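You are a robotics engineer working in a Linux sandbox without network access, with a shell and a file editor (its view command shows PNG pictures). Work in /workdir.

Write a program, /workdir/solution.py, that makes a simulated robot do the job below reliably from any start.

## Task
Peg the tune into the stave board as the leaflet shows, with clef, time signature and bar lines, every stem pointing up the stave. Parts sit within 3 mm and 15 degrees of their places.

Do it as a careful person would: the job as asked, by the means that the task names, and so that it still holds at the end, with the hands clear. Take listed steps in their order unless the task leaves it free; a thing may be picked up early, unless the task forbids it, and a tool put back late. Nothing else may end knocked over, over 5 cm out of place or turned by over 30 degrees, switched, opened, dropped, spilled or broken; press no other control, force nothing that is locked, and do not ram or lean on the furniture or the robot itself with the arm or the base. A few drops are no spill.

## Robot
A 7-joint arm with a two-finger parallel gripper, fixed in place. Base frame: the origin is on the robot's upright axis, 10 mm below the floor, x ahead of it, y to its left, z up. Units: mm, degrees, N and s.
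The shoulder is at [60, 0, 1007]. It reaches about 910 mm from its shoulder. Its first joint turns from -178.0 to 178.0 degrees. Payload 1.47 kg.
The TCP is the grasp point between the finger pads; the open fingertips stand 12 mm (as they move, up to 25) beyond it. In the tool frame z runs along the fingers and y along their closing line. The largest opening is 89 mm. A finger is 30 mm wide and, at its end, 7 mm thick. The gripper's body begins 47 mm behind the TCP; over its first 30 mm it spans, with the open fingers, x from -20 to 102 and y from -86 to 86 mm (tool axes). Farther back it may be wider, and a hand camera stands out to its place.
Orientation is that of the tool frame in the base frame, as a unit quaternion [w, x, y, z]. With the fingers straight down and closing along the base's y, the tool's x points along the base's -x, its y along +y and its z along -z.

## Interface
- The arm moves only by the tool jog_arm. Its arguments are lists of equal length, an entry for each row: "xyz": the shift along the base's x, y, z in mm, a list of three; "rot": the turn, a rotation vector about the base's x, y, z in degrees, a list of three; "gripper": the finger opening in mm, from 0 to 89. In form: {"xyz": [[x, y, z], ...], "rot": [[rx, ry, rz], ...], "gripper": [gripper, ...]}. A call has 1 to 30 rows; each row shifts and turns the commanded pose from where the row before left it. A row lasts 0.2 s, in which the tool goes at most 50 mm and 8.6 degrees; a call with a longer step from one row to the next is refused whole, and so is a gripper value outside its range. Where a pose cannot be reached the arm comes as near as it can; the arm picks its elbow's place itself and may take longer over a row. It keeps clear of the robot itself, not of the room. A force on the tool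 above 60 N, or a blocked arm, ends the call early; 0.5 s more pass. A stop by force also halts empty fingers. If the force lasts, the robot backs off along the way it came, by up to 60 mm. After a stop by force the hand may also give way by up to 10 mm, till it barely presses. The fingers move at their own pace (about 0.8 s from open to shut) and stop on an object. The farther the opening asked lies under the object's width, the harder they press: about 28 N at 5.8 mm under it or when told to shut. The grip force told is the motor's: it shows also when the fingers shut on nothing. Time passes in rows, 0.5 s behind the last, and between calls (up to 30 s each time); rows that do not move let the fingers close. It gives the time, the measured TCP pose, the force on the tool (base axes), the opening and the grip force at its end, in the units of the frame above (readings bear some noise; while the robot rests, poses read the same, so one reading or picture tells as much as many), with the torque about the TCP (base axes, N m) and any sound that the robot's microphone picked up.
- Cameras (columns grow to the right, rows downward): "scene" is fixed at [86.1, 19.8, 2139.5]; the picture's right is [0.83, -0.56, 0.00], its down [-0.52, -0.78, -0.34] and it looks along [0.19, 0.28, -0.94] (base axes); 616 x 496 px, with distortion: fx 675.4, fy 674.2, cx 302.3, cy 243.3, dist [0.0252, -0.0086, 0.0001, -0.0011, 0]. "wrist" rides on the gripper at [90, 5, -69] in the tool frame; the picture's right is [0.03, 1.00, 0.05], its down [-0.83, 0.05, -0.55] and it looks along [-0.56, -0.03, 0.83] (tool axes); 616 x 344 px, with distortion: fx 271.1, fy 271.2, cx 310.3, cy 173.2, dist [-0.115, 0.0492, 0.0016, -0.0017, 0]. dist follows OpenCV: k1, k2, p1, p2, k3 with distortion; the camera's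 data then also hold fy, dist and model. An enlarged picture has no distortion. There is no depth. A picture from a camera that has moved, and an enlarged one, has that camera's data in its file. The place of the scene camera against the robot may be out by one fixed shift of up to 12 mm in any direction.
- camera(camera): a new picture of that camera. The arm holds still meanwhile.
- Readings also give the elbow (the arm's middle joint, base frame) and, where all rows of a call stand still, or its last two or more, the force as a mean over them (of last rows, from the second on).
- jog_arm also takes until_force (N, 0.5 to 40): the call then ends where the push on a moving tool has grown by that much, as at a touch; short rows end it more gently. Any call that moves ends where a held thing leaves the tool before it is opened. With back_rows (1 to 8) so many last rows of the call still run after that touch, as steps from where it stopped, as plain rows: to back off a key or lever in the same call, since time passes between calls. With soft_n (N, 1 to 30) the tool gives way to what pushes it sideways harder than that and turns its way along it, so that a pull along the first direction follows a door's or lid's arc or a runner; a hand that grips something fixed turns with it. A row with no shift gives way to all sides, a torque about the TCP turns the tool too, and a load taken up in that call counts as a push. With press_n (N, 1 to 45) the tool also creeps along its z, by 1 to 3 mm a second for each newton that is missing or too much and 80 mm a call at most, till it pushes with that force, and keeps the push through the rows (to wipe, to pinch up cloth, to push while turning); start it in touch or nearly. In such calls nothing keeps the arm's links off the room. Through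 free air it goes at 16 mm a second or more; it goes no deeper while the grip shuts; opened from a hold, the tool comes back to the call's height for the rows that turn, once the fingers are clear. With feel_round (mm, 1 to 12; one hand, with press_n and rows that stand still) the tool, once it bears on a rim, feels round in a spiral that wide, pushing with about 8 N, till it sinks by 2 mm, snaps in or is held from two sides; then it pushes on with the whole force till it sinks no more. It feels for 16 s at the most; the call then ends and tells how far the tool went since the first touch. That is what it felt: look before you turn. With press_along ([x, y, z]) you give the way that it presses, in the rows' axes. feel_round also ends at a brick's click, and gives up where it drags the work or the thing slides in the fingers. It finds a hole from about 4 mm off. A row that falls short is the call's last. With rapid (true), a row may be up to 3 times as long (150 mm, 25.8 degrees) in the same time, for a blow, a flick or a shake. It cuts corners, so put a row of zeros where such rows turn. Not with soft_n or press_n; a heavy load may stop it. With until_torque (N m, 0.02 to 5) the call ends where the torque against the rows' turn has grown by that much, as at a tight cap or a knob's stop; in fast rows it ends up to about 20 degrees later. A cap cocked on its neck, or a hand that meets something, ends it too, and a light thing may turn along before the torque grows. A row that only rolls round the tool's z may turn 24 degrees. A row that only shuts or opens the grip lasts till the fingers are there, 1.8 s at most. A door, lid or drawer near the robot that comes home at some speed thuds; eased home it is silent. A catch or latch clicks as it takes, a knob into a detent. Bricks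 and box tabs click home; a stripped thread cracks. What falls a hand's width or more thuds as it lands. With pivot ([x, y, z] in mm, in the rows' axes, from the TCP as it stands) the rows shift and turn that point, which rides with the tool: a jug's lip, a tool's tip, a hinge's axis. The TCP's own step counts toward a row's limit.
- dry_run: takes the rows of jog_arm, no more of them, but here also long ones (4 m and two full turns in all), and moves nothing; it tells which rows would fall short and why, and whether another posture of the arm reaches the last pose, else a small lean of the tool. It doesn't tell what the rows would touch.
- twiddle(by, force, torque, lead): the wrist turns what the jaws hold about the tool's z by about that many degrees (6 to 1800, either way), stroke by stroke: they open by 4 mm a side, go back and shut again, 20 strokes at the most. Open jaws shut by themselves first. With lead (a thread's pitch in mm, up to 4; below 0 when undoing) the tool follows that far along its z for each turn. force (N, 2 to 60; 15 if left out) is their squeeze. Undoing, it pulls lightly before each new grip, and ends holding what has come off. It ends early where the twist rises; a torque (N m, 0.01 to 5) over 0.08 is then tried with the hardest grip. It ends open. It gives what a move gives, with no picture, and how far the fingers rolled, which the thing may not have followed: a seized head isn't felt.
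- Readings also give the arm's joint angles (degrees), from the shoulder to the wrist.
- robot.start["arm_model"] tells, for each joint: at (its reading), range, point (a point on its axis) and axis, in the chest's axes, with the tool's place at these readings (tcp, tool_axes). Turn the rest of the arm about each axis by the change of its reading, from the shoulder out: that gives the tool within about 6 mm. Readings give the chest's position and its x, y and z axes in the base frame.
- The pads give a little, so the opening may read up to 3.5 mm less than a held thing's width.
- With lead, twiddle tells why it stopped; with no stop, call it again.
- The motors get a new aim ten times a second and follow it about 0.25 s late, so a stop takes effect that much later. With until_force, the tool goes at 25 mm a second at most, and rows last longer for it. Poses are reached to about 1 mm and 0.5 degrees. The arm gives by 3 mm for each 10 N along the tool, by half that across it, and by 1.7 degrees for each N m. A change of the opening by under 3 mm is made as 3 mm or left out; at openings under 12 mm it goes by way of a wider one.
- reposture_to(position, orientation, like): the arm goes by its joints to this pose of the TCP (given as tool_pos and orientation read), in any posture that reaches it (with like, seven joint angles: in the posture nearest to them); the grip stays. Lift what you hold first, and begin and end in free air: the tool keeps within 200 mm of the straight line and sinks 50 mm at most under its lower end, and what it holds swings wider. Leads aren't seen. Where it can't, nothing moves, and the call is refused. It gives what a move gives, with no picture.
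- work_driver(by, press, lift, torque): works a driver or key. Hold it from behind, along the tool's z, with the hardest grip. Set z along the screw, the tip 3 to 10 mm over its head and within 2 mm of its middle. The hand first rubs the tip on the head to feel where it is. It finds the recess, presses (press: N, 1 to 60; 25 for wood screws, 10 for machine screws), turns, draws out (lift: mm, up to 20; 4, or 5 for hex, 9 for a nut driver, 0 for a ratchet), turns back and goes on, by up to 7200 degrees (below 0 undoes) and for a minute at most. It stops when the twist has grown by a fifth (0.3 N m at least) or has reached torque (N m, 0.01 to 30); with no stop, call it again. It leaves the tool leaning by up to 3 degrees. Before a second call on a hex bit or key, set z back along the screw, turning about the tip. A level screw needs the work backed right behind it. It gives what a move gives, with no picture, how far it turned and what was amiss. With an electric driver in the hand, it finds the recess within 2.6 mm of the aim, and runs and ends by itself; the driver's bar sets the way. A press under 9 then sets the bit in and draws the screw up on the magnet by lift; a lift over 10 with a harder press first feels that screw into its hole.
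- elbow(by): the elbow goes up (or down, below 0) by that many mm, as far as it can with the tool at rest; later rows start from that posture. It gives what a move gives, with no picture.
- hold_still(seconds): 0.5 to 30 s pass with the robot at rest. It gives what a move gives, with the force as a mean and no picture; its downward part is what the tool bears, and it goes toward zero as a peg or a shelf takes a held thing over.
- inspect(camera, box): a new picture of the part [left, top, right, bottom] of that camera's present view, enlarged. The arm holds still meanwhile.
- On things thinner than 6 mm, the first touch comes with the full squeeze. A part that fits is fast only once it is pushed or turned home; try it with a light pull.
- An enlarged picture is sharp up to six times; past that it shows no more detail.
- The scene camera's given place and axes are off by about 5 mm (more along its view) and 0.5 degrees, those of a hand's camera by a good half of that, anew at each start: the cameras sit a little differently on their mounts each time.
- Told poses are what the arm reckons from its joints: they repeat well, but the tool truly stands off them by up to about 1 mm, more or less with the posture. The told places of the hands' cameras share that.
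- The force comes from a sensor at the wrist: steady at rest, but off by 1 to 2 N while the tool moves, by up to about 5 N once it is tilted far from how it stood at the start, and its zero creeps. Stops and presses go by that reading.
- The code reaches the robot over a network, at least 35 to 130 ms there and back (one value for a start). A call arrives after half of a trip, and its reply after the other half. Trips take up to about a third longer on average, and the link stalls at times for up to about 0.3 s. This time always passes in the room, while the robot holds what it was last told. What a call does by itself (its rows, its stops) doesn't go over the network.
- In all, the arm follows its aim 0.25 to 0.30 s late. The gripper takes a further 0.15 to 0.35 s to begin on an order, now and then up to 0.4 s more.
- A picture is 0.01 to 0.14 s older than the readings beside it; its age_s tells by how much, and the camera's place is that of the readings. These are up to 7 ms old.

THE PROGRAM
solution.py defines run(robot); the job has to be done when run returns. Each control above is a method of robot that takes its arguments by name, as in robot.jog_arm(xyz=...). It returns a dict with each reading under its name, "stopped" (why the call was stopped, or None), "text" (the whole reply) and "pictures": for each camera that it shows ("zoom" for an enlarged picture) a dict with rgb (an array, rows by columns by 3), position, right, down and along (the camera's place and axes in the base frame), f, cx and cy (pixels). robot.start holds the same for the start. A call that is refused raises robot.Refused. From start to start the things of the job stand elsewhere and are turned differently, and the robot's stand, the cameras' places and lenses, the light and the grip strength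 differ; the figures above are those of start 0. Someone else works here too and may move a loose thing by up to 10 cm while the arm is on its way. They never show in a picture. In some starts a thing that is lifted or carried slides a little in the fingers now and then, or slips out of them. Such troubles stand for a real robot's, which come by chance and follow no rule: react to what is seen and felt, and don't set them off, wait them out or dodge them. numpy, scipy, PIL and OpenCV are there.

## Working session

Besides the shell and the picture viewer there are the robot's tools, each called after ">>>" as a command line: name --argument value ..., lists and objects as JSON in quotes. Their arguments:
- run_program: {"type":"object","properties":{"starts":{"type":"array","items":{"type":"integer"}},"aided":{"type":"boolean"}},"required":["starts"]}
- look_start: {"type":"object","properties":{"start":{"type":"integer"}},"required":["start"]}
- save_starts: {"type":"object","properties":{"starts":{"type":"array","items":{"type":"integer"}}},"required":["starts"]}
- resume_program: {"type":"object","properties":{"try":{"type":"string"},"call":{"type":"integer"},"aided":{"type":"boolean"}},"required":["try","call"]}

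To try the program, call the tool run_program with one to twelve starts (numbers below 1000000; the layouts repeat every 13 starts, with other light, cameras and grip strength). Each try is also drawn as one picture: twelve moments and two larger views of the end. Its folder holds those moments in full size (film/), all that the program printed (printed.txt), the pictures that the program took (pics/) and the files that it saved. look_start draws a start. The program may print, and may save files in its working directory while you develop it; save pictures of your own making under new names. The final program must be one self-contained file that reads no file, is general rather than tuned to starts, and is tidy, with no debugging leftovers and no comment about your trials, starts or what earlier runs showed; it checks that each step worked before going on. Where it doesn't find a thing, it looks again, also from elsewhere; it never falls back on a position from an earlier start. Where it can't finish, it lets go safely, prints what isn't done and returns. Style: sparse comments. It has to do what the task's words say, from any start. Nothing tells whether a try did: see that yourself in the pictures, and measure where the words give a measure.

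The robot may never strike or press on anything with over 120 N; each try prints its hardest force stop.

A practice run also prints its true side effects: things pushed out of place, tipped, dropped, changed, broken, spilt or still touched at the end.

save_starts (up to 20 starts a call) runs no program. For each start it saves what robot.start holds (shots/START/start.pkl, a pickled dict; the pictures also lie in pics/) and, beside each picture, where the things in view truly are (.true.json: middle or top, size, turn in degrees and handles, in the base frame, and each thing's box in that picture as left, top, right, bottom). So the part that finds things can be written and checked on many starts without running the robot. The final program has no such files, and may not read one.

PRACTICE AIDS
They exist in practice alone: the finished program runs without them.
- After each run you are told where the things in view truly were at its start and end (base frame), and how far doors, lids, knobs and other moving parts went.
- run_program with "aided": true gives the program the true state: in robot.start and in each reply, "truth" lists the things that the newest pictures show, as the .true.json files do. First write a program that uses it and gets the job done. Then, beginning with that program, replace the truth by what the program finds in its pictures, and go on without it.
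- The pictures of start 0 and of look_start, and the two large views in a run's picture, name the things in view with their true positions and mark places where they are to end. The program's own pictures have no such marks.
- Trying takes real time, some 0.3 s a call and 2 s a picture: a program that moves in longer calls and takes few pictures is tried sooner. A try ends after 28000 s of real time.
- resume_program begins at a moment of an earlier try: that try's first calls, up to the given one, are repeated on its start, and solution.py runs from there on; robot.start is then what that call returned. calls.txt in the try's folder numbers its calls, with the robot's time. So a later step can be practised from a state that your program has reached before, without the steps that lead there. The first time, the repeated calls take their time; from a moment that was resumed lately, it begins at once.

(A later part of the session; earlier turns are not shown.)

```bash
cd /workdir && cat src/c_leaflet.py src/c_tray.py src/d_arm.py
```

```text
# ---------------------------------------------------------------- reading the leaflet

LEAFLET_FOOT, LEAFLET_SLOPE = (0, 133, TABLE_TOP), 60
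BEATS = {'quarter': 1, 'half': 2, 'whole': 4}


def leaflet_points(yaw, xs, ys):
    return apply(frame(rot(yaw * Z) @ rot(LEAFLET_SLOPE * X), LEAFLET_FOOT), grid(xs, ys, 0))


def find_staves(page):
    """How clear the two best staves of a straightened page are, their line spacing and their lowest lines' rows."""
    ridges = np.clip(np.minimum(np.roll(page, 4, 0), np.roll(page, -4, 0)) - page - 0.03, 0, 0.2)
    profile = np.sqrt(ndimage.gaussian_filter1d(ridges.mean(1), 0.8))
    rows, best = np.arange(len(profile)), (-1, 0, [])
    for spacing in np.arange(14, 25, 0.25):
        comb = np.interp(rows + np.arange(9)[:, None] * spacing / 2, rows, profile)
        scores = comb[::2].mean(0) + comb[::2].min(0) - 2 * comb[1::2].mean(0)
        first = scores.argmax()
        second = np.where(np.abs(rows - first) > 5.5 * spacing, scores, -1).argmax()
        best = max(best, (scores[first] + scores[second], spacing, sorted([first, second], reverse=True)))
    return best


def read_leaflet(view):
    """The tune as (kind, pitch row) for each note, or None unless it fills the board's bars."""
    pages = [blur(sample(view.log[..., 0], view.project(leaflet_points(yaw, np.arange(-330, 330), np.arange(330)))),
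                  0.7) for yaw in np.arange(-20, 20.1, 0.5)]
    (_, spacing, staves), page = max(((find_staves(page), page) for page in pages), key=lambda pair: pair[0])
    ink = cv2.morphologyEx(page, cv2.MORPH_BLACKHAT, disc(spacing))
    thick = cv2.morphologyEx(ink, cv2.MORPH_OPEN, disc(2))
    ring = oval(np.array([0.53, 0.37]) * spacing, slant=HEAD_SLANT)
    heads = []
    for number, lowest in enumerate(staves):
        centres = grid(np.arange(page.shape[1]), lowest + (PITCH_ROWS + 35) / 20 * spacing, 0)[..., None, :2]
        rim = np.percentile(sample(cv2.dilate(ink, disc(1)), centres + ring), 15, axis=-1)
        above = grid(np.linspace(-0.5, 0.25, 5), np.linspace(0.8, 2.4, 9), 0)[..., :2].reshape(-1, 2) * spacing
        scores = (rim - np.median(sample(ink, centres + 1.7 * ring), -1)
                  - 3 * sample(thick, centres + above).mean(-1))
        for _ in range(12):
            row, column = np.unravel_index(scores.argmax(), scores.shape)
            centre, dark = centres[row, column], rim[row, column]
            filled = sample(ink, centre + 0.35 * ring).min() > 0.55 * dark
            beside = grid(np.linspace(0.3, 0.8, 11), np.linspace(0.7, 2.2, 12), 0)[..., :2] * spacing
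            stem = np.percentile(sample(ink, centre + beside).max(1), 25) > 0.22 * dark
            heads.append((scores[row, column], number, column, 'quarter' if filled else 'half' if stem else 'whole',
                          int(row)))
            scores[:, max(column - int(1.4 * spacing), 0):column + int(1.4 * spacing)] = -1
    bars = np.cumsum([kind == 'bar' for kind, _ in COLUMNS])[[kind == 'note' for kind, _ in COLUMNS]]
    heads.sort(reverse=True)
    tune = [head[3:] for head in sorted(heads[:len(bars)], key=lambda head: head[1:3])]
    clear = heads[len(bars) - 1][0] > max(1.5 * heads[len(bars)][0], 0.15)
    return tune if clear and (np.bincount(bars, [BEATS[kind] for kind, _ in tune]) == 4).all() else None


# ---------------------------------------------------------------- finding the board

def tray_sketch(step):
    """Points of the tray seen from above, with the brightness and the redness that they should have."""
    points = grid(np.arange(-420, 421, step), np.arange(-255, 116, step), TABLE_TOP)
    tones = np.full(points.shape[:2] + (2,), (0.5, 0.6), np.float32)
    for name, low, high in FURNITURE[1:]:
        inside = ((points[..., :2] > low[:2]) & (points[..., :2] < high[:2])).all(-1)
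        tones[inside] = {'mat': (0, 0), 'wood': (0.65, 0.9), 'board': (1, 0.2)}[name]
        points[inside, 2] = high[2]
    return points, tones


def match_tray(view, drops):
    """Best board pose in the base frame for a tray of nominal size at one of these depths under the camera."""
    step = 10.
    points, tones = tray_sketch(step)
    redness = view.log[..., 0] - view.log[..., 2]
    feature = np.dstack([view.grey, 1.5 * redness])
    feature -= feature.mean((0, 1))
    feature = blur(feature, 0.4 * step * view.focal[0] / np.mean(drops))
    best = (-1,)
    for drop in drops:
        middle = view.on_level(view.centre, view.eye[2] - drop)
        span = np.arange(-900, 901, step)
        pixels = view.project(middle + grid(span, span, RACK_TOP))
        plan = sample(feature, pixels) * view.shows(pixels)[..., None]
        pivot = (len(span) - 1) / 2
        for yaw in range(0, 360, 3):
            turned = cv2.warpAffine(plan, cv2.getRotationMatrix2D((pivot, pivot), yaw, 1), plan.shape[:2])
            scores = cv2.matchTemplate(turned, tones, cv2.TM_CCOEFF)
            scores *= np.abs(cv2.matchTemplate(turned, tones, cv2.TM_CCOEFF_NORMED))
            _, score, _, (column, row) = cv2.minMaxLoc(scores)
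            if score > best[0]:
                offset = (np.array([span[column], span[row], 0]) - points[0, 0]) * (1, 1, 0)
                best = (score, *(middle + rot(yaw * Z) @ offset), yaw)

    def misfit(p):
        pixels = view.project(apply(frame(rot(p[3] * Z), p[:3]), points))
        seen = view.shows(pixels)
        if seen.mean() < 0.4:
            return 0
        found, wanted = sample(feature, pixels)[seen], tones[seen]
        return -correlation(found - found.mean(0), wanted - wanted.mean(0))

    simplex = np.array(best[1:]) + np.vstack([np.zeros(4), np.diag([8, 8, 20, 2])])
    result = minimize(misfit, simplex[0], method='Nelder-Mead',
                      options={'initial_simplex': simplex, 'xatol': 0.2, 'fatol': 1e-4})
    return frame(rot(result.x[3] * Z), result.x[:3]), -result.fun


def find_dots(view, scale, reach):
    """Indices and pixels of the board's holes in a view whose pose is right to within `reach`."""
    step = 0.4
    xs, ys = np.arange(-280, 280, step), np.arange(-90, 70, step)
    pixels = view.project(grid(xs, ys, 0) * scale)
    radius = np.hypot(*np.mgrid[-12:13, -12:13]) * step
    kernel = np.clip((radius - 3) / 0.6 + 0.5, 0, 1).astype(np.float32)
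    plan = cv2.copyMakeBorder(sample(view.grey, pixels), 12, 12, 12, 12, cv2.BORDER_REPLICATE)
    strength = cv2.matchTemplate(plan, kernel, cv2.TM_CCOEFF)
    likeness = cv2.matchTemplate(plan, kernel, cv2.TM_CCOEFF_NORMED)
    usable = cv2.erode(view.shows(pixels).astype(np.uint8), disc(13), borderValue=0) > 0
    rows, columns = np.nonzero((strength == cv2.dilate(strength, disc(8))) & (likeness > 0.62)
                               & (strength > 35) & usable)
    if len(rows) < 8:
        return np.zeros(0, int), np.zeros((0, 2))

    def peak(before, after):
        return 0.5 * (before - after) / np.minimum(before + after - 2 * strength[rows, columns], -1e-6)

    found = np.column_stack([xs[columns] + step * peak(strength[rows, columns - 1], strength[rows, columns + 1]),
                             ys[rows] + step * peak(strength[rows - 1, columns], strength[rows + 1, columns]),
                             0. * rows])
    offsets = found[:, None] - DOTS
    near = offsets[norm(offsets) < reach]
    if not len(near):
        return np.zeros(0, int), np.zeros((0, 2))
    shift = near[np.exp(-norm(near[:, None] - near) ** 2 / 12).sum(1).argmax()]
    which, dots = np.nonzero(norm(offsets - shift) < 3.5)
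    return dots, view.project(found[which] * scale)


def adjust_board(views, sightings, world, scale, mount, free_mount):
    """Fits the board's pose, the kit's size and the camera's mounting error to the holes seen."""
    def unpack(p):
        return (world @ frame(rot(p[3] * Z), p[:3]), scale * (1 + p[4] / 100),
                mount @ frame(rot(p[8:11]), p[5:8]))

    def residuals(p):
        new_world, new_scale, new_mount = unpack(p)
        slack = p[11:].reshape(-1, 3)
        out = []
        for view, (dots, pixels), play in zip(views, sightings, slack):
            view.pose = shifted(inverse(new_world) @ view.told @ new_mount, play)
            out.append((view.project(DOTS[dots] * new_scale) - pixels).ravel() / 0.3)
        spread = np.repeat([3, 0.4], 3) * (1 if free_mount else 0.01)
        return np.concatenate(out + [slack.ravel() / 0.25, p[5:11] / spread, p[4:5] / 3])

    result = least_squares(residuals, np.zeros(11 + 3 * len(views)), loss='soft_l1', f_scale=2)
    world, scale, mount = unpack(result.x)
    for view in views:
        view.pose = inverse(world) @ view.told @ mount
    return world, scale, mount, 0.3 * np.median(np.abs(result.fun))


def find_blobs(views, scale):
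    """Places where something lies that is no straight edge of the furniture, the plainest first."""
    step = 2.
    points = grid(np.arange(-640, 640, step), np.arange(-340, 150, step), MAT_TOP + 8)
    points[(np.abs(points) < np.array(FURNITURE[-1][2]) * scale)[..., :2].all(-1), 2] = 7
    maps = np.full((len(views) + 1,) + points.shape[:2], -1, np.float32)
    for view, scores in zip(views, maps):
        pixels = view.project(points)
        seen = view.shows(pixels)
        if not seen.any():
            continue
        window = ndimage.find_objects(seen.astype(int))[0]
        plan = np.where(seen[..., None], sample(blur(view.log, 1.2), pixels), np.nan)[window]
        oddness = []
        for axis in (0, 1):
            padded = np.pad(plan, [(24 * (axis == k),) * 2 for k in range(3)], constant_values=np.nan)
            around = np.sort(np.lib.stride_tricks.sliding_window_view(padded, 49, axis)[..., ::2])
            median = np.take_along_axis(around, np.isfinite(around).sum(-1, keepdims=True) // 2, -1)[..., 0]
            oddness.append(np.nan_to_num(np.abs(plan - median).mean(2)))
        odd = np.minimum(np.minimum(*oddness), 0.45) / 0.45
        scores[window] = np.where(seen[window], cv2.dilate(blur(odd, 2.5), disc(2)), -1)
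    second, best = np.sort(maps, 0)[-2:]
    scores = blur(np.where(second < 0, 0.6 * best, np.sqrt(np.abs(best * second))).clip(0), 1.5)
    peaks = (scores == cv2.dilate(scores, disc(8))) & (scores > 0.08)
    order = np.argsort(-scores[peaks])
    return points[peaks][order], scores[peaks][order]


# ---------------------------------------------------------------- the arm

WIDE = 89.
FINGER_HALF = 15.3
STILL = [0, 0, 0], [0, 0, 0]


def fingertip(opening):
    """How far the fingertips stand beyond the TCP; they swing on 55 mm links."""
    return np.sqrt(55 ** 2 - (opening / 2 - 9) ** 2) - 30


def hand_boxes(opening, shut=None):
    """Boxes round the hand in the tool frame; the fingers' boxes take in their way from `opening` to `shut`."""
    shut = opening if shut is None else shut
    inner, outer, tip = shut / 2, opening / 2, fingertip(np.clip(18, shut, opening))
    side = [((-FINGER_HALF, inner, tip - 50), (FINGER_HALF, outer + 7, tip)),
            ((-FINGER_HALF, inner, tip - 52), (FINGER_HALF, outer + 13, tip - 17)),
            ((-FINGER_HALF, inner + 2, tip - 64), (FINGER_HALF, outer + 26, tip - 46)),
            ((-20, inner / 2, -90), (20, outer + 42, tip - 58))]
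    boxes = [box for low, high in side
             for box in ((low, high), ((low[0], -high[1], low[2]), (high[0], -low[1], high[2])))]
    return np.array(boxes + [((-39, -56, -150), (39, 56, -66)), ((78, -11, -100), (116, 21, -60)),
                             ((39, -4, -150), (108, 14, -88)), ((-48, -62, -205), (48, 62, -150))], float)


def hand_body(opening, shut=None):
    """The hand's boxes by centres and half edges; two slanting ones at the end stand for the fingers' taper."""
    taper = np.array([(0, opening / 2 + 13, fingertip(opening) - 23), FINGER_HALF * X, 3.5 * Y, (0, -9.5, 23)])
    return np.concatenate([spans(hand_boxes(opening, shut)), [taper, taper * (1, -1, 1)]])


def box_corners(boxes):
    return np.array([corner for box in boxes for corner in itertools.product(*zip(*box))])


def hand_distance(one, other):
    marks = np.array([25 * Z, 25 * Z + 30 * X, -75 * Z])
    return norm(apply(one, marks) - apply(other, marks)).max(-1)


def tool_turn(yaw, lean):
    """The downward tool with its camera towards `yaw`, then turned by the level rotation vector `lean`."""
    return rot(lean) @ rot(np.multiply.outer(yaw, Z)) @ DOWN


def yaw_and_lean(turn):
    lean = unit(np.cross(-Z, turn[..., 2])) * angle_between(-Z, turn[..., 2])[..., None]
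    return heading((rot(-lean) @ turn)[..., 0]), lean


class Kinematics:
    def __init__(self, start):
        model, chest = start['arm_model'], np.array(start['chest position'])
        self.zero = np.array(model['at'])
        self.points = np.array(model['point']) + chest
        self.axes = unit(np.array(model['axis']))
        self.tool = frame(np.array(model['tool_axes']).T, model['tcp'] + chest)
        self.low, self.high = (np.array(model['range']) + (8, -8)).T
        self.low[[2, 3]], self.high[2] = (-45, 40), 45

    def forward(self, joints):
        chain, points, axes = frame(at=np.zeros((len(joints), 3))), [], []
        for point, axis, angle in zip(self.points, self.axes, (joints - self.zero).T):
            points.append(apply(chain, point[None])[:, 0])
            axes.append(chain[:, :3, :3] @ axis)
            turn = rot(np.outer(angle, axis))
            chain = chain @ frame(turn, point - turn @ point)
        return chain @ self.tool, np.stack(points, 1), np.stack(axes, 1)

    def bearing(self, poses):
        return heading(poses[..., :3, 3] - 245 * poses[..., :3, 2] - self.points[0])

    def solve(self, poses):
        """Elbow-up joint angles for poses in the base frame, the joints' places, and which poses are reached."""
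        joints = np.tile([0., 25, 0, 95, 0, 65, 0], (len(poses), 1))
        joints[:, 0] = self.bearing(poses)
        joints[:, 6] = wrap(joints[:, 0] - yaw_and_lean(poses[:, :3, :3])[0])
        ease = np.array([1, 1, 0.25, 1, 1, 1, 1])
        for _ in range(22):
            tool, points, axes = self.forward(joints)
            error = np.hstack([(poses[:, :3, 3] - tool[:, :3, 3]) / 300,
                               np.radians(rotvec(poses[:, :3, :3] @ tool[:, :3, :3].transpose(0, 2, 1)))])
            effect = np.concatenate([np.cross(axes, tool[:, None, :3, 3] - points) / 300, axes], 2) * ease[:, None]
            step = effect @ np.linalg.solve(effect.transpose(0, 2, 1) @ effect + 0.002 * np.eye(6), error[..., None])
            step = np.degrees(step[..., 0]) * ease
            step *= np.minimum(1, 20 / (np.abs(step).max(1, keepdims=True) + 1e-9))
            joints = np.clip(joints + step, self.low, self.high)
        reached = (norm(error) < 0.004) & (norm((points[:, 5] - points[:, 0])[:, :2]) > 150)
        return joints, points, reached & (np.abs(joints[:, 4]) < 110)


class Arm:
    """The robot's controls, in the working frame `world`."""

    def __init__(self, robot):
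        self.robot, self.state = robot, robot.start
        self.world, self.mount = np.eye(4), np.eye(4)
        self.opening = WIDE
        self.kinematics = Kinematics(robot.start)
        self.lens = View(robot.start['pictures']['wrist'], self.pose)
        self.lag = np.zeros(3)

    @property
    def pose(self):
        w, x, y, z = self.state['orientation']
        return inverse(self.world) @ frame(Rotation.from_quat([x, y, z, w]).as_matrix(), self.state['tool_pos'])

    @property
    def gap(self):
        return self.state['finger_gap']

    @property
    def force(self):
        return np.array(self.state['contact_force']) @ self.world[:3, :3]

    def miss(self, goal):
        return hand_distance(self.pose, goal)

    def reach(self, poses):
        """The strain of each pose (infinite where it is out of reach) and the joints' places."""
        joints, points, reached = self.kinematics.solve(self.world @ poses)
        strain = (np.maximum(np.abs(joints[:, 6]) - 115, 0) / 40 + np.maximum(60 - joints[:, 3], 0) / 25
                  + np.maximum(np.abs(joints[:, 4]) - 60, 0) / 40 + np.maximum(25 - joints[:, 5], 0) / 25)
        return np.where(reached, strain, np.inf), apply(inverse(self.world), points)

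    def path(self, start, goal, step=45.):
        """Poses from start to goal, turning the way that keeps the last joint off its stops."""
        ends = self.world @ np.array([start, goal])
        yaws, leans = yaw_and_lean(ends[:, :3, :3])
        bearings = self.kinematics.bearing(ends)
        swing = wrap(yaws[1] - yaws[0])
        if abs(swing) > 5 or abs(bearings[1] - bearings[0]) > 5:
            swing = np.diff(bearings + wrap(yaws - bearings))[0]
        turning = np.hypot(1.1 * swing, 1.1 * norm(leans[1] - leans[0]))
        share = np.linspace(0, 1, int(max(norm(goal[:3, 3] - start[:3, 3]) / step, turning / 8)) + 2)[1:]
        turns = tool_turn(yaws[0] + share * swing, leans[0] + np.outer(share, leans[1] - leans[0]))
        return inverse(self.world) @ frame(turns, ends[0, :3, 3] + np.outer(share, ends[1, :3, 3] - ends[0, :3, 3]))

    def follow(self, poses, rest=0, **options):
        """Runs through the poses; tells whether it got through them without a stop.

        Rows add to the commanded pose, which lies `lag` from the measured one.
        """
        poses = np.concatenate([[shifted(self.world @ self.pose, self.lag)], self.world @ poses])
        rows = []
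        for before, after in zip(poses, poses[1:]):
            shift, turn = after[:3, 3] - before[:3, 3], rotvec(after[:3, :3] @ before[:3, :3].T)
            count = int(max(norm(shift) / 49, norm(turn) / 8.4)) + 1
            rows += [((shift / count).round(4).tolist(), (turn / count).round(4).tolist())] * count
        done = self.jog(rows + [STILL] * rest, **options)
        miss = poses[-1, :3, 3] - self.state['tool_pos']
        self.lag = 0.5 * miss * (done and norm(miss) < 4)
        return done

    def jog(self, rows, **options):
        for first in range(0, len(rows), 30):
            shifts, turns = zip(*rows[first:first + 30])
            self.state = self.robot.jog_arm(xyz=list(shifts), rot=list(turns),
                                            gripper=[float(self.opening)] * len(shifts), **options)
            if self.state['stopped']:
                return False
        return True

    def move(self, goal, step=45., rest=0, **options):
        return self.follow(self.path(self.pose, goal, step), rest, **options)

    def settle(self, goal, tolerance=0.7):
        for _ in range(3):
            close = norm(apply(self.pose, 25 * Z) - apply(goal, 25 * Z)) < tolerance
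            if close or not self.move(goal, 3, rest=1, until_force=4):
                break

    def grip(self, opening):
        self.opening = float(np.clip(opening, 0, WIDE))
        self.jog([STILL] * 3)

    def press(self, force, **options):
        """Presses straight down; tells how far the tool sank."""
        before = self.pose[2, 3]
        self.jog([STILL] * 6, press_n=force, press_along=[0, 0, -1], **options)
        self.lag = np.zeros(3)
        return before - self.pose[2, 3]

    def lift_elbow(self):
        wanted = self.kinematics.solve(self.world @ self.pose[None])[1][0, 3]
        now = self.kinematics.forward(np.array([self.state['joint angles']]))[1][0, 3]
        if wanted[2] - now[2] > 25:
            with contextlib.suppress(self.robot.Refused):
                self.state = self.robot.elbow(by=float(wanted[2] - now[2]))

    def swing(self, goal):
        """Goes by the joints to a pose, ending with the elbow up."""
        pose = self.world @ goal
        x, y, z, w = Rotation.from_matrix(pose[:3, :3]).as_quat()
        with contextlib.suppress(self.robot.Refused):
            self.state = self.robot.reposture_to(position=pose[:3, 3].tolist(), orientation=[w, x, y, z],
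                                                 like=self.kinematics.solve(pose[None])[0][0].tolist())
            self.lag = np.zeros(3)

    def picture(self, camera='wrist', around=None):
        """A picture, enlarged round the given points, with the fingers masked out."""
        if around is None:
            picture = self.robot.camera(camera=camera)['pictures'][camera]
        else:
            pixels = self.lens.project(apply(inverse(self.pose), around))
            size = self.lens.size
            half = size / 2 * np.clip((np.ptp(pixels, axis=0) / size).max(), 1 / 6, 0.95)
            middle = np.clip((pixels.min(0) + pixels.max(0)) / 2, half, size - half)
            box = np.round([*(middle - half), *(middle + half)]).astype(int).tolist()
            picture = self.robot.inspect(camera=camera, box=box)['pictures']['zoom']
        if camera != 'wrist':
            return View(picture, self.world)
        fingers = [apply(self.pose, box_corners([box + [[-0.8], [0.8]]])) for box in hand_boxes(self.gap)[:8]]
        return View(picture, self.world, self.mount).without(fingers)
```

```bash
cd /workdir && cat src/e_bench.py src/f_stock.py
```

```text
# ---------------------------------------------------------------- moving and looking

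CRUISE, HEADROOM, LANE = 52., 12., -100.


def patch(centre, radii):
    return centre + np.insert(oval(radii, count=12), 2, 0, 1)


class Bench:
    """What is known of the table, and moving and looking safely above it."""

    def __init__(self, robot):
        self.arm = Arm(robot)
        self.home, self.scale = self.arm.pose, 1.
        self.cargo, self.skyline = np.zeros((0, 3)), HEAD_HEIGHT

    @property
    def furniture(self):
        return Furniture(self.scale)

    def room(self, poses, joints):
        """How far hand and forearm stay from the leaflet, which leans back behind the tray, and from the table."""
        hand = apply(poses, box_corners(hand_boxes(WIDE)[8:]))
        wrist = np.stack([joints[:, 5], joints[:, 6] - 97 * poses[:, :3, 2], (joints[:, 3] + joints[:, 5]) / 2], 1)

        def from_leaflet(points):
            return (np.array([0, 100 * self.scale, TABLE_TOP]) - points) @ direction(90, 180 - LEAFLET_SLOPE)

        return np.minimum.reduce([from_leaflet(hand).min(1), from_leaflet(wrist).min(1) - 70,
                                  wrist[..., 2].min(1) - 80])

    def strain(self, poses):
        strain, joints = self.arm.reach(poses)
        return np.where(self.room(poses, joints) > 5, strain, np.inf)

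    def raised(self, poses, level=0):
        """The poses, lifted till the hand and what it holds pass over all parts."""
        level = max(level, self.skyline + HEADROOM, 0 if len(self.cargo) else CRUISE)
        points = np.concatenate([box_corners(hand_boxes(WIDE, 0)), self.cargo])
        lowest = apply(poses, points)[..., 2].min(-1)
        return shifted(poses, np.multiply.outer(np.maximum(level - lowest, 0), Z))

    def check_hold(self):
        arm = self.arm
        if len(self.cargo) and arm.gap < arm.opening + 1.2:
            raise Trouble('the part has left the fingers')

    def travel(self, goal):
        """Goes up, across and down to a pose. A part is carried well back from the table's edge."""
        arm = self.arm
        start, end = self.raised(arm.pose), self.raised(goal)
        across = self.raised(arm.path(start, end))
        if len(self.cargo):
            ramp = 18 * np.minimum(np.arange(len(across)) + 1, np.arange(len(across))[::-1])
            outside = LANE * self.scale - apply(across, self.cargo)[..., 1].mean(1)
            across = shifted(across, np.outer(np.clip(outside, 0, ramp), Y))
        bow = np.sin(np.linspace(0, np.pi, len(across) + 1)[1:]).clip(0)
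        for depth in (0, 60, 120, 180):
            route = shifted(across, np.outer(bow, -depth * Y))
            if self.room(route, arm.reach(route)[1]).min() > 0:
                break
        arm.follow(np.concatenate([arm.path(arm.pose, start, 25), [start], route]), rest=1)
        self.check_hold()
        if arm.miss(end) > 6:
            arm.move(self.raised(arm.pose, 130))
            arm.swing(self.raised(arm.pose, 130))
            arm.move(self.raised(goal, 130))
            arm.move(end, rest=1)
        arm.lift_elbow()
        if arm.miss(end) < 6 and end[2, 3] > goal[2, 3]:
            arm.move(goal, 10, until_force=8)
        self.check_hold()
        if arm.miss(goal) > 6:
            raise Trouble('the arm did not get to its goal')

    def look(self, points, offset, yaw=None):
        """A picture of the points, from about this offset from their middle or as near to it as the arm gets."""
        arm = self.arm
        target = (points.min(0) + points.max(0)) / 2
        inward = unit((apply(inverse(arm.world), arm.kinematics.points[0]) - target) * (1, 1, 0))
        detours = np.array([0 * Z, 40 * Z, 60 * inward, 70 * Z - 60 * inward, 130 * inward + 30 * Z,
                            220 * inward + 40 * Z, 330 * inward + 40 * Z])
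        yaws = yaw_and_lean(arm.pose[:3, :3])[0] + np.arange(0, 360, 30) if yaw is None else yaw + np.arange(-30, 31, 15)
        detours, yaws = np.repeat(detours, len(yaws), 0), np.tile(yaws, len(detours))
        sight = unit(arm.lens.rays(arm.lens.size * (0.5, 0.31)))
        upright = rot(unit(np.cross(sight, Z)) * angle_between(sight, Z))
        offsets = offset + detours
        turns = tool_turn(yaws, unit(np.cross(Z, offsets)) * angle_between(Z, offsets)[:, None]) @ upright
        poses = self.raised(frame(turns, target + offsets - turns @ arm.lens.eye))
        costs = self.strain(poses) + norm(detours) / 35
        if yaw is None:
            costs += norm(rotvec(turns @ arm.pose[:3, :3].T)) / 120 + angle_between(turns[:, :, 2], -Z) / 150
        else:
            costs += np.abs(yaws - yaw) / 10
        if not np.isfinite(costs.min()):
            raise Trouble('there is no viewpoint within reach')
        arm.opening = WIDE
        self.travel(poses[costs.argmin()])
        return arm.picture(around=points)

    def find_tray(self):
        """Places the working frame roughly, from a picture of each camera."""
        arm = self.arm
        arm.world = np.eye(4)
        scene = arm.picture('scene')
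        heights = np.arange(580, 830, 60.)
        rough, quality = match_tray(scene, scene.eye[2] - heights)
        if quality < 0.35:
            raise Trouble('the tray is not in the picture')
        arm.world = rough
        above = frame(tool_turn(90, 30 * X), (0, -110, 350))
        arm.follow(np.concatenate([arm.path(arm.pose, self.raised(arm.pose, 300)),
                                   arm.path(self.raised(arm.pose, 300), above)]), rest=1)
        arm.world = np.eye(4)
        wrist = arm.picture()
        near, quality = match_tray(wrist, (wrist.eye[2] - rough[2, 3]) * np.array([0.8, 0.87, 0.94, 1.02, 1.1]))
        if quality < 0.5:
            raise Trouble('the hand camera does not see the tray')
        # A tray of nominal size seems as far from each camera as the true one, divided by the kit's scale.
        self.scale = (scene.eye[2] - wrist.eye[2]) / (scene.eye[2] - rough[2, 3] - wrist.eye[2] + near[2, 3])
        arm.world = frame(near[:3, :3], wrist.eye + self.scale * (near[:3, 3] - wrist.eye))

    def calibrate(self):
        """Measures the board and the hand camera's mounting from the board's holes, seen with many hand turns."""
        arm = self.arm
        views, sightings, error = [], [], np.inf
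        for x, yaw, side, zenith, distance in ((0, 90, 180, 8, 400), (-150, 90, 0, 35, 240), (-150, 20, 180, 28, 230),
                                               (-20, -10, 0, 33, 210), (0, 50, 90, 28, 220), (150, 10, 180, 24, 230),
                                               (150, 90, 0, 22, 200), (150, 160, 180, 28, 230), (20, 190, 0, 33, 210),
                                               (-150, 170, 180, 24, 230), (0, 130, -90, 28, 220), (0, 90, 180, 34, 250)):
            view = self.look(patch((x, -20, 0), distance * (0.27 if views else 0.35)),
                             distance * direction(yaw + side, zenith), yaw)
            dots, pixels = find_dots(view, self.scale, 25 if len(views) < 2 else 12)
            if len(dots) < 14:
                continue
            views.append(view)
            sightings.append((dots, pixels))
            if len(views) >= 2:
                arm.world, self.scale, arm.mount, error = adjust_board(views, sightings, arm.world, self.scale,
                                                                       np.eye(4), True)
            else:
                offset = (view.on_level(pixels, 0) - DOTS[dots] * self.scale).mean(0)
                arm.world = arm.world @ frame(at=offset)
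        if len(views) < 7 or error > 0.3:
            raise Trouble("the board's holes were not found")

    def find_board(self):
        """Sets the working frame. The arm first clears the scene camera's view, in another way at each attempt."""
        arm = self.arm
        for swing in (0, 25, -25):
            arm.world = np.eye(4)
            aside = frame(rot(swing * Z)) @ self.home
            if arm.miss(aside) > 10:
                arm.move(shifted(arm.pose, max(aside[2, 3] - arm.pose[2, 3], 0) * Z))
                arm.move(aside, rest=1)
            with contextlib.suppress(Trouble):
                self.find_tray()
                return self.calibrate()
        raise Trouble('the stave board was not found')

    def follow_board(self):
        """Moves the working frame along with the tray, which slides easily; returns the old frame in the new."""
        before, known, seen = self.arm.world, [], []
        for x in (130, 0, -130):
            view = self.look(patch((x, -20, 0), 75), 290 * Z - 0.1 * x * X, 90)
            dots, pixels = find_dots(view, self.scale, 20)
            known.append(DOTS[dots] * self.scale)
            seen.append(view.on_level(pixels, 0))
        error = np.inf
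        if min(map(len, known)) >= 10:
            known, seen = np.concatenate(known), np.concatenate(seen)
            turn = rot(np.angle(np.vdot(*[(dots - dots.mean(0)) @ (1, 1j, 0) for dots in (known, seen)]), True) * Z)
            slide = frame(turn, seen.mean(0) - turn @ known.mean(0))
            self.arm.world, error = before @ slide, np.median(norm(apply(slide, known) - seen))
        if error > 0.7:
            self.find_board()
        return inverse(self.arm.world) @ before


# ---------------------------------------------------------------- keeping track of the parts

CONVINCING = {'quarter': 0.56, 'half': 0.6, 'whole': 0.62, 'clef': 0.6, 'time': 0.64, 'bar': 0.64}


class Part:
    """A part where it was last seen, with the count of its moves and the tool's poses in those that failed."""

    def __init__(self, shape, pose):
        self.shape, self.pose, self.moves, self.snags = shape, pose, 0, []

    @property
    def boxes(self):
        return placed(self.pose, self.shape.boxes)

    @property
    def middle(self):
        return apply(self.pose, self.shape.middle)

    @property
    def top(self):
        return apply(self.pose, self.shape.vertices)[:, 2].max()

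    @property
    def hulls(self):
        return [apply(self.pose, solid.vertices + np.sign(solid.vertices - solid.vertices.mean(0)))
                for solid in self.shape.solids]

    @property
    def leans(self):
        """Whether it is a note that balances on its peg and its stem."""
        return self.shape.kind in NOTES and 0.7 < self.pose[2, 2] < 0.99

    def gap_to(self, others):
        return clearance(self.boxes[None], np.zeros((1, 1, 3)), all_boxes(others), 30)[0, 0]


def all_boxes(parts):
    return np.concatenate([part.boxes for part in parts] + [np.zeros((0, 4, 3))])


class Stock:
    """The parts that have been found, and the search for the others."""

    def __init__(self, bench, kinds):
        self.bench, self.wanted, self.parts = bench, Counter(kinds), []
        self.shapes = {kind: Shape(kind, bench.scale) for kind in CONVINCING}

    @property
    def missing(self):
        return self.wanted - Counter(part.shape.kind for part in self.parts)

    def others(self, part):
        return [other for other in self.parts if other is not part]

    def unexplained(self, view):
        return view.without([hull for part in self.parts for hull in part.hulls])

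    def circle(self, near, first=90):
        """Close views of a place from three sides."""
        views = []
        for azimuth in first + np.array([0, 120, 240, 60, 180]):
            if len(views) < 3:
                with contextlib.suppress(Trouble):
                    views.append(self.bench.look(patch(near, 62), 230 * direction(azimuth, 27)))
        return views

    def recognise(self, views, near, kinds, spread, unusual):
        """The part that explains the views best, and by how much its fit is better than needed."""
        pictures, fits = [Edges(self.unexplained(view)) for view in views], {}
        for kind in kinds if len(views) > 1 else ():
            shape = self.shapes[kind]
            evidence, share, pose = fit_part(shape, pictures, near, spread if kind in NOTES else 1.5 * spread + 18,
                                             self.bench.furniture, unusual)
            if kind in NOTES and (ring_contrast(shape, pose, pictures) > 0.4) != (kind in RINGED):
                continue
            if evidence > 3:
                fits[kind] = share - CONVINCING[kind], Part(shape, pose)
        if 'half' in fits and 'whole' in fits and norm(fits['half'][1].middle - fits['whole'][1].middle) < 8:
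            stem = agreement(self.shapes['half'], fits['half'][1].pose, pictures, self.bench.furniture, 1)[0]
            del fits['whole' if stem > 0.4 else 'half']
        return max(fits.values(), key=lambda fit: fit[0], default=(-1, None))

    def examine(self, near, kinds, spread=14, unusual=False):
        """Looks at a place, and again from elsewhere if in doubt; notes and returns the part that lies there."""
        views = self.circle(near)
        margin, part = self.recognise(views, near, kinds, spread, False)
        if margin < 0.05 and (unusual or margin > -0.1):
            margin, part = max((margin, part), self.recognise(views, near, kinds, spread, True), key=lambda f: f[0])
        if margin > -0.1 and (margin < 0.05 or norm(part.middle - near) > 22):
            near, views = part.middle, self.circle(part.middle, 30)
            margin, part = max((self.recognise(views, near, kinds, 10, odd) for odd in (False, True)),
                               key=lambda fit: fit[0])
        if margin < 0:
            return None
        twins = [other for other in self.parts if norm(other.middle - part.middle) < 10]
        if twins:
            self.parts = [other for other in self.parts if other not in twins]
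            return self.examine(part.middle, {*kinds, *(twin.shape.kind for twin in twins)}, 14, True)
        self.parts.append(part)
        return part

    def relocate(self, part):
        """Measures a part anew, and forgets it if it is no longer near its place."""
        self.parts.remove(part)
        near = np.minimum(part.middle, (np.inf, np.inf, self.bench.furniture.floor(part.middle) + 14))
        found = self.examine(near, NOTES if part.shape.kind in NOTES else [part.shape.kind], 24, True)
        if found and found.shape is part.shape:
            found.moves, found.snags = part.moves, part.snags

    def follow_board(self):
        change = self.bench.follow_board()
        for part in self.parts:
            if self.bench.furniture.floor(part.middle) < TABLE_TOP * self.bench.scale + 1:
                part.pose = change @ part.pose

    def review(self):
        """Measures all parts once more, neighbours together."""
        self.follow_board()
        furniture = self.bench.furniture
        unchecked = sorted(self.parts, key=lambda part: part.middle[0])
        while unchecked:
            group = [part for part in unchecked if norm(part.middle - unchecked[0].middle) < 72]
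            unchecked = [part for part in unchecked if part not in group]
            centre = np.mean([apply(part.pose, part.shape.points).mean(0) for part in group], 0)
            pictures = [Edges(view) for view in self.circle(centre)]
            for part in group if pictures else ():
                part.pose = refine_pose(part.shape, part.pose, pictures, furniture)
                share = agreement(part.shape, part.pose, pictures, furniture)[0]
                if part in self.parts and share < max(CONVINCING[part.shape.kind], 0.62):
                    self.relocate(part)

    def search(self, thorough=False):
        """If parts are missing, surveys the table and examines what lies about."""
        if not self.missing:
            return
        scale, views = self.bench.scale, []
        columns = (-540, -370, -190, 0, 190, 370, 540) if thorough else (-450, -290, -100, 100, 290, 450)
        for row, y in enumerate((60, -90, -230) if thorough else (5, -185)):
            for x in columns[::(-1) ** row]:
                with contextlib.suppress(Trouble):
                    views.append(self.bench.look(patch((x, y, -20), (215, 115)), 340 * Z - 0.15 * x * X, 90))
        for seat in self.bench.furniture.seats:
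            vacant = all(norm(part.middle - seat) > 20 for part in self.parts)
            if vacant and set(self.missing) & set(BLOCKS) and (thorough or seat[2] < 0):
                self.examine(seat + 4 * Z, BLOCKS)
        for least, spread in ((0.4, 14), (0.2 if thorough else 0.3, 24)):
            places, scores = find_blobs([self.unexplained(view) for view in views], scale)
            scores -= 0.15 * (places[:, 1] < -275 * scale)
            for index in np.argsort(-scores)[:min((scores > least).sum(), 12 + 2 * sum(self.missing.values()))]:
                spot = spans([[places[index] - (1, 1, 12), places[index] + (1, 1, 12)]])
                if self.missing and clearance(spot[None], np.zeros((1, 1, 3)), all_boxes(self.parts), 3) > 2:
                    self.examine(places[index], NOTES + tuple(set(self.missing) & set(BLOCKS)), spread, spread > 14)
```

```bash
cd /workdir && cat src/g_plan.py src/h_hand.py
```

```text
# ---------------------------------------------------------------- choosing grasps

BACK = 30.


def opening_for(width):
    return np.clip(width + 7, 12.5, WIDE)


def slant_cost(tilt):
    return 0.015 * tilt + np.maximum(tilt - 52, 0) ** 2 / 120


class Grips:
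    """All ways to hold a shape: turns of the tool, each with many places of the TCP and their merits."""

    def __init__(self, shape):
        body = frame(at=shape.middle)
        if shape.kind in NOTES:
            peg, length = shape.limbs[-1], shape.size[2] + shape.peg_length
            axis = frame(rot(90 * Y), (shape.size[2] - length / 2) * Z)
            families = [self.family(body, shape.size, 10, shape.limbs, 0),
                        self.family(frame(at=peg[0]), 2 * peg[1:].sum(0), 30, shape.boxes[:-1], 3),
                        self.family(axis, np.array([length, 8, 8]), 180, shape.limbs[:-1], 1.5)]
        else:
            families = [self.family(body, shape.size, 90 if shape.size[1] < WIDE - 4 else 180, shape.limbs, 0)]
        if shape.kind in STEMMED:
            stem = shape.limbs[0]
            families += [self.family(frame(rot(roll * Y), stem[0] + 5 * Y), 2 * stem[1:].sum(0) - 10 * Y, 180,
                                     shape.body, 2) for roll in (0, 90)]
        self.turns, self.places, self.widths, self.hands, self.merits = map(np.concatenate, zip(*families))

    @staticmethod
    def family(handle, size, step, obstacles, handicap):
        """Grasps that close across a handle's z, every `step` degrees round it; with small steps it is round."""
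        rounded = step < 90
        angles = list(itertools.product(range(90, 450, step), range(0, 360, 5)))
        turns = Rotation.from_euler('ZY', angles, degrees=True).as_matrix() @ DOWN
        closing = turns[:, :, 1]
        sideways = np.cross(Z, closing)
        if rounded:
            stretch = rot(HEAD_SLANT * Z) * size / 2
            contact = unit(closing @ stretch) @ stretch.T
            widths, skew = 2 * (contact * closing).sum(1), angle_between(contact, closing)
            across = np.outer((contact * sideways).sum(1), (-1, 1))
        else:
            widths, skew = np.abs(closing) @ size, np.zeros(len(turns))
            across = np.outer(np.abs(sideways) @ size, np.linspace(-0.48, 0.48, 25))
        lateral, depth, _ = grid(np.arange(-15, 15.1, 1.5), np.arange(-3.75, 8.3, 0.75), 0).reshape(-1, 3).T
        places = (lateral[:, None] * turns[:, None, :, 0]
                  + (depth - fingertip(widths)[:, None])[..., None] * turns[:, None, :, 2])
        heights = np.outer(np.linspace(-0.46, 0.46, 12) * size[2], Z)
        holds = np.zeros(places.shape[:2])
        for index, turn in enumerate(turns):
            spots = (np.outer(across[index], sideways[index])[:, None] + heights) @ turn
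            inside = np.minimum(depth - spots[..., 2:], FINGER_HALF - np.abs(spots[..., :1] - lateral))
            covered = np.clip(inside / 1.2, 0, 1)
            holds[index] = (covered.min(0).mean(0) * size[2] if rounded else
                            0.7 * np.sqrt(covered.mean((0, 1)) * np.ptp(across[index]) * size[2]))
        turns, places = handle[:3, :3] @ turns, apply(handle, places)
        hands = np.array([hand_body(opening_for(width), width) for width in widths])
        # The pads may lie along the stem, so the part itself is tested against fingers that stand a little off.
        slack = placed(frame(turns), np.array([hand_body(opening_for(width), width + 4) for width in widths]))
        gaps = clearance(slack, places, obstacles, 2)
        merits = (np.minimum(holds, 8.5) + 0.15 * holds - 0.1 * skew[:, None] - 0.04 * np.abs(lateral)
                  - 1.5 * (2 - gaps) - handicap)
        return turns, places, widths, hands, np.where((holds > 3.5) & (gaps > 0.8), merits, -np.inf)


class Transfer:
    """A part's way to a target pose: the tool's pose on the part, and how far above the target it is let go."""

    def __init__(self, merit=-np.inf, grip=None, width=0., target=None, short=0., seated=False):
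        self.merit, self.grip, self.width = merit, grip, width
        self.target, self.short, self.seated = target, short, seated

    @property
    def into_board(self):
        return self.seated and self.target[2, 3] == 0


class Planner:
    """Rates the grasps of one part where it lies, and finds the best of them for given targets."""

    def __init__(self, bench, part, grips, others, daring=0.):
        self.bench, self.part, self.grips, self.daring = bench, part, grips, daring
        self.loose = all_boxes(others)
        turns = part.pose[:3, :3] @ grips.turns
        index = np.flatnonzero((angle_between(turns[..., 2], -Z) < 67) & (np.abs(turns[:, 2, 1]) < 0.5))
        merits = grips.merits[index] - self.crowding(part.pose, index, grips.places[index], True)
        merits -= 3 * (clearance(part.boxes[None], np.outer(range(6, 50, 4), Z)[None], self.loose, 0).min() < -1)
        keep = np.isfinite(merits.max(1))
        self.index, self.merits = index[keep], merits[keep]
        if keep.any():
            tools = part.pose @ frame(grips.turns[self.index], grips.places[self.index, self.merits.argmax(1)])
            self.merits -= self.effort(tools)[:, None]

    def crowding(self, poses, index, places, picking):
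        """The cost of how near the hand comes to the furniture and the other parts."""
        hands = placed(poses @ frame(self.grips.turns[index]), self.grips.hands[index])
        shifts = places @ np.swapaxes(poses[..., :3, :3], -1, -2)
        fixed = self.bench.furniture.boxes
        hard = clearance(hands[:, :-2], shifts, fixed, 2)
        soft = np.minimum(clearance(hands, shifts, self.loose, 4), 2 * clearance(hands[:, -2:], shifts, fixed, 2))
        cost = 1.5 * (2 - hard) + 0.6 * (4 - soft)
        return np.where((hard > 0.8) & (soft > 1 - self.daring * picking), cost, np.inf)

    def effort(self, tools):
        both = np.concatenate([tools, self.bench.raised(tools @ frame(at=-BACK * Z))])
        cost = self.bench.strain(both).reshape(2, -1).max(0) + slant_cost(angle_between(tools[:, :3, 2], -Z))
        return cost + 1.5 * sum(hand_distance(tools, snag) < 18 for snag in self.part.snags)

    def best(self, targets, costs, seated):
        """The best transfer to one of these poses, which differ only in place and heading."""
        grips, shape = self.grips, self.part.shape
        if not len(targets) or not len(self.index):
            return Transfer()
        up = targets[0, 2, :3]
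        boxes = placed(frame(grips.turns[self.index]), grips.hands[self.index][:, :8]) @ up
        lowest = (boxes[..., 0] - np.abs(boxes[..., 1:]).sum(2)).min(1)[:, None] + grips.places[self.index] @ up
        shorts = np.maximum(1.2 + (0 if seated else (shape.vertices @ up).min()) - lowest, 0)
        merits = self.merits - 0.06 * shorts ** 2 - 0.1 * shorts
        merits[shorts > (shape.peg_length - 2 if seated else 5)] = -np.inf
        tilts = angle_between(grips.turns[self.index, :, 2], -up)
        ranks = np.where(tilts < 67, merits.max(1) - slant_cost(tilts), -np.inf)
        rows = np.argsort(-ranks)[:min(np.isfinite(ranks).sum(), 6000 // len(targets), 400)]
        if not len(rows):
            return Transfer()
        columns = np.argsort(-merits[rows], 1)[:, :max(200 // len(targets), 3)]
        which = np.repeat(np.arange(len(targets)), len(rows))
        rows, columns = np.tile(rows, len(targets))[:, None], np.tile(columns, (len(targets), 1))
        index, shorts = self.index[rows[:, 0]], shorts[rows, columns]
        places = grips.places[index[:, None], columns]
        merits = merits[rows, columns] - np.reshape(costs, (-1, 1))[which]
        merits -= self.crowding(targets[which], index, places + shorts[..., None] * up, False)
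        each, column = np.arange(len(merits)), merits.argmax(1)
        merits, shorts, holds = merits[each, column], shorts[each, column], frame(grips.turns[index],
                                                                                  places[each, column])
        hopes = merits - slant_cost(tilts[rows[:, 0]])
        result = Transfer()
        for batch in np.array_split(np.argsort(-hopes), len(hopes) // 200 + 1):
            if not hopes[batch[0]] > result.merit + 0.2:
                break
            tools = shifted(targets[which[batch]] @ holds[batch], np.outer(shorts[batch], Z))
            totals = merits[batch] - self.effort(tools)
            if totals.max() > result.merit:
                k = batch[totals.argmax()]
                result = Transfer(totals.max(), holds[k], grips.widths[index[k]], targets[which[k]], shorts[k], seated)
        return result

    def roomy(self, targets, next_turns, opening, count):
        """The targets that leave most room round the part and for the hand that is to take it next, with costs."""
        shape, still = self.part.shape, np.zeros((len(targets), 1, 3))
        middles = apply(targets, shape.middle[None])[:, 0]
        tools = frame(next_turns, middles - fingertip(opening) * next_turns[:, :, 2])
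        room = clearance(placed(targets, shape.boxes), still, self.loose, 25)[:, 0]
        reach = clearance(placed(tools, hand_body(opening)), still, self.loose, 12)[:, 0]
        costs = (25 - room) / 15 + (12 - reach) / 4 + norm(middles - self.part.middle) / 500
        costs += np.minimum(self.bench.strain(tools), 5)
        order = np.argsort(costs)
        order = order[room[order] > 5][:count]
        return targets[order], costs[order] - costs[order].min(initial=5)

    def to_spare_seat(self):
        """Stands the part up in the rack or in a holder."""
        shape, scale = self.part.shape, self.bench.scale
        if shape.kind in NOTES:
            seats, yaws = RACK_HOLES, range(0, 360, 20)
        else:
            seats, yaws = HOLDERS, (0, 180)
        targets = np.array([frame(rot(yaw * Z), seat * scale) for seat in seats for yaw in yaws])
        next_turns = np.tile(tool_turn(90, 10 * X), (len(targets), 1, 1))
        return self.best(*self.roomy(targets, next_turns, shape.size[0] + 12, 108), True)

    def lying(self, ups, spots):
        """The best way to lay the part down with one of these sides up and its top face at one of these spots."""
        shape, results = self.part.shape, []
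        for up in ups:
            side = unit(np.cross(up, Z))
            turn = np.array([np.cross(side, up), side, up])
            vertices = shape.vertices @ turn.T
            foot = (vertices[:, 0].max(), (vertices[:, 1].min() + vertices[:, 1].max()) / 2, vertices[:, 2].min())
            places = np.array([frame(rot(yaw * Z), np.array([x, y, RACK_TOP]) * shape.scale) for x, y, yaw in spots])
            facing = places[:, :3, 0]
            next_turns = tool_turn(heading(-facing), 55 * np.cross(Z, facing))
            opening = 34 if shape.kind in NOTES else WIDE
            result = self.best(*self.roomy(places @ frame(turn, -np.array(foot)), next_turns, opening, 20), False)
            result.merit -= 0.04 * angle_between(up, -X) * (shape.kind in NOTES)
            results.append(result)
        return max(results, key=lambda transfer: transfer.merit)

    def to_rack_top(self):
        """Ways to lay the part on its side on the rack. At the rack's edge a slanting hand can reach well round it."""
        kind = self.part.shape.kind
        if kind in NOTES and self.part.pose[2, 2] < -0.7:
            yield self.lying([direction(azimuth, zenith) for azimuth in (90, 135, 180) for zenith in (95, 112)],
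                             [(x, -165, yaw) for x in range(-279, 280, 62) for yaw in (0, 180)])
            return
        if kind in NOTES:
            overhang, ups = 5, [direction(azimuth) for azimuth in (-17, 110, 145, 180, 290)[:4 + (kind == 'whole')]]
        else:
            overhang, ups = 2, [Y, -Y] if kind == 'clef' else [X, -X]
        side = 1 if self.part.middle[0] > 0 else -1
        for sign in (side, -side):
            yield self.lying(ups, [(sign * (350 + overhang), -170, 90 - 90 * sign)])
        yield self.lying(ups, [(x, -205 - overhang, -90) for x in range(-295, 296, 59)])


# ---------------------------------------------------------------- moving one part

HOVER = 24.


class Errand:
    """Takes a part to its target, checking each step. Keeps the part's pose up to date."""

    def __init__(self, bench, part, transfer):
        self.bench, self.arm, self.part, self.transfer = bench, bench.arm, part, transfer
        self.opening = opening_for(transfer.width)
        self.origin, self.held = part.pose, None

    def run(self):
        """Tells whether the part was seen at its target afterwards."""
        try:
            self.take()
            self.bench.travel(shifted(self.aim(self.transfer.target), HOVER * Z))
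            self.lower()
        except Trouble:
            self.put_back()
            raise
        finally:
            self.let_go()
        return self.see([self.transfer.target])

    def see(self, guesses, view=None):
        """Updates the part's pose from one picture; tells whether it was seen."""
        shape = self.part.shape
        view = view or self.arm.picture(around=self.surroundings(guesses[0]))
        share, pose = track_part(shape, guesses, view, self.bench.furniture)
        self.part.pose = pose if share > 0.66 else guesses[0]
        return share > 0.66

    def surroundings(self, pose):
        corners = self.part.shape.vertices
        return apply(pose, corners + 9 * unit(corners - corners.mean(0)))

    def take_aim(self):
        """The tool's goal, from a picture that shows whether the part has slid in the fingers or the tray has."""
        arm, target, scale = self.arm, self.transfer.target, self.bench.scale
        self.bench.check_hold()
        holes = patch(target[:3, 3], 42 * self.transfer.into_board)
        expected, middle = arm.pose @ self.held, self.part.shape.middle
        view = arm.picture(around=np.concatenate([self.surroundings(expected), holes]))
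        pads = arm.pose @ frame(at=apply(self.held, middle).clip(-20, 20))
        slides = np.array([frame(rot(turn * Y), (x, 0, z)) for turn in (0, -15, 15, -35, 35)
                           for x in (0, -5, 5) for z in (0, -5, 5)])
        self.see(pads @ slides @ inverse(pads) @ expected, view)
        slide = inverse(expected) @ self.part.pose
        if norm(apply(slide, middle) - middle) > 1.4 or norm(rotvec(slide[:3, :3])) > 7:
            self.hold(self.held @ slide)
        dots, pixels = find_dots(view, scale, 5)
        if len(dots) >= 7 and self.transfer.into_board:
            drift = np.median(view.on_level(pixels, 0) - DOTS[dots] * scale, 0)
            target = shifted(target, drift * min(norm(drift), 1))
        goal = self.aim(target)
        if hand_distance(goal, target @ self.transfer.grip) > 40 or np.isinf(self.bench.strain(goal[None])[0]):
            raise Trouble('the part has turned in the fingers')
        return goal

    def hold(self, held):
        self.held, self.bench.cargo = held, apply(held, self.part.shape.vertices)

    def take(self):
        arm, part, transfer = self.arm, self.part, self.transfer
        tool, corners = part.pose @ transfer.grip, part.shape.vertices
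        contact = apply(transfer.grip, 20 * Z)
        arm.opening = self.opening
        self.bench.travel(tool @ frame(at=-BACK * Z))
        if not self.see([part.pose]) or norm(apply(part.pose, corners) - apply(self.origin, corners)).max() > 4:
            raise Trouble('the part has moved')
        tool = shifted(tool, 0.7 * (apply(part.pose, contact) - apply(self.origin, contact)))
        if arm.move(tool @ frame(at=-3 * Z), 5, until_force=4):
            arm.settle(tool)
        if arm.miss(tool) > 3:
            raise Trouble('the fingers met something')
        arm.grip(transfer.width - 6)
        if not max(transfer.width - 3.5, 1.2) < arm.gap < transfer.width + 3:
            raise Trouble('the fingers did not shut on the part')
        held = inverse(arm.pose) @ part.pose
        self.hold(shifted(held, -apply(held, contact) * Y))
        arm.move(shifted(arm.pose, 16 * Z), 4, until_force=25)
        self.bench.check_hold()

    def aim(self, target):
        """The tool's pose that puts the held part on a target. Slight turns in the fingers are left as they are."""
        shape = self.part.shape
        goal = target @ inverse(self.held)
        if norm(rotvec(self.held[:3, :3] @ self.transfer.grip[:3, :3])) < (5 if shape.kind in NOTES else 0):
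            goal = target @ self.transfer.grip
        key = -shape.peg_length * Z if self.transfer.seated else shape.middle
        return shifted(goal, apply(target, key) - apply(goal @ self.held, key))

    def lower(self):
        """Sets the part down, or leads its pegs into their holes."""
        arm, transfer = self.arm, self.transfer
        for _ in range(2):
            goal = self.take_aim()
            above = shifted(goal, (self.part.shape.peg_length + 3) * Z)
            arm.settle(above, 0.7 if transfer.seated else 2)
            idle = arm.force[2]
            arm.move(shifted(goal, transfer.short * Z), 1.5, until_force=5 if transfer.seated else 3)
            entered = not transfer.seated or self.insert(goal)
            self.bench.check_hold()
            if entered:
                if arm.force[2] - idle > 1.5:
                    arm.move(shifted(arm.pose, 0.3 * (arm.force[2] - idle) * Z))
                return
            arm.move(shifted(goal, HOVER * Z), 5)
        raise Trouble('the peg did not find its hole')

    def insert(self, goal):
        """Helps a peg that has stopped on its hole's rim. Feeling round comes last, as it can drag the tray along."""
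        arm, rim = self.arm, goal[2, 3] + self.part.shape.peg_length
        touch = arm.pose[2, 3]
        deep = max(touch - 3.5, rim - 3.5, goal[2, 3] + self.transfer.short + 0.8)
        for force, options in ((4, {}), (9, {}), (8, {'feel_round': 2.5})):
            while arm.pose[2, 3] > deep and (force == 4 or touch < rim + 2.5):
                self.bench.check_hold()
                if arm.press(force, **options) < 0.7 or options:
                    break
        return arm.pose[2, 3] <= deep

    def put_back(self):
        if self.held is not None:
            with contextlib.suppress(Trouble):
                self.bench.check_hold()
                self.bench.travel(shifted(self.origin @ self.transfer.grip, HOVER * Z))
                self.arm.move(self.origin @ self.transfer.grip, 2, until_force=3)

    def let_go(self):
        arm = self.arm
        if self.held is not None:
            self.part.pose = arm.pose @ self.held
        self.held, self.bench.cargo = None, np.zeros((0, 3))
        arm.grip(self.opening)
        arm.move(arm.pose @ frame(at=-BACK * Z), 10, rest=1)
```

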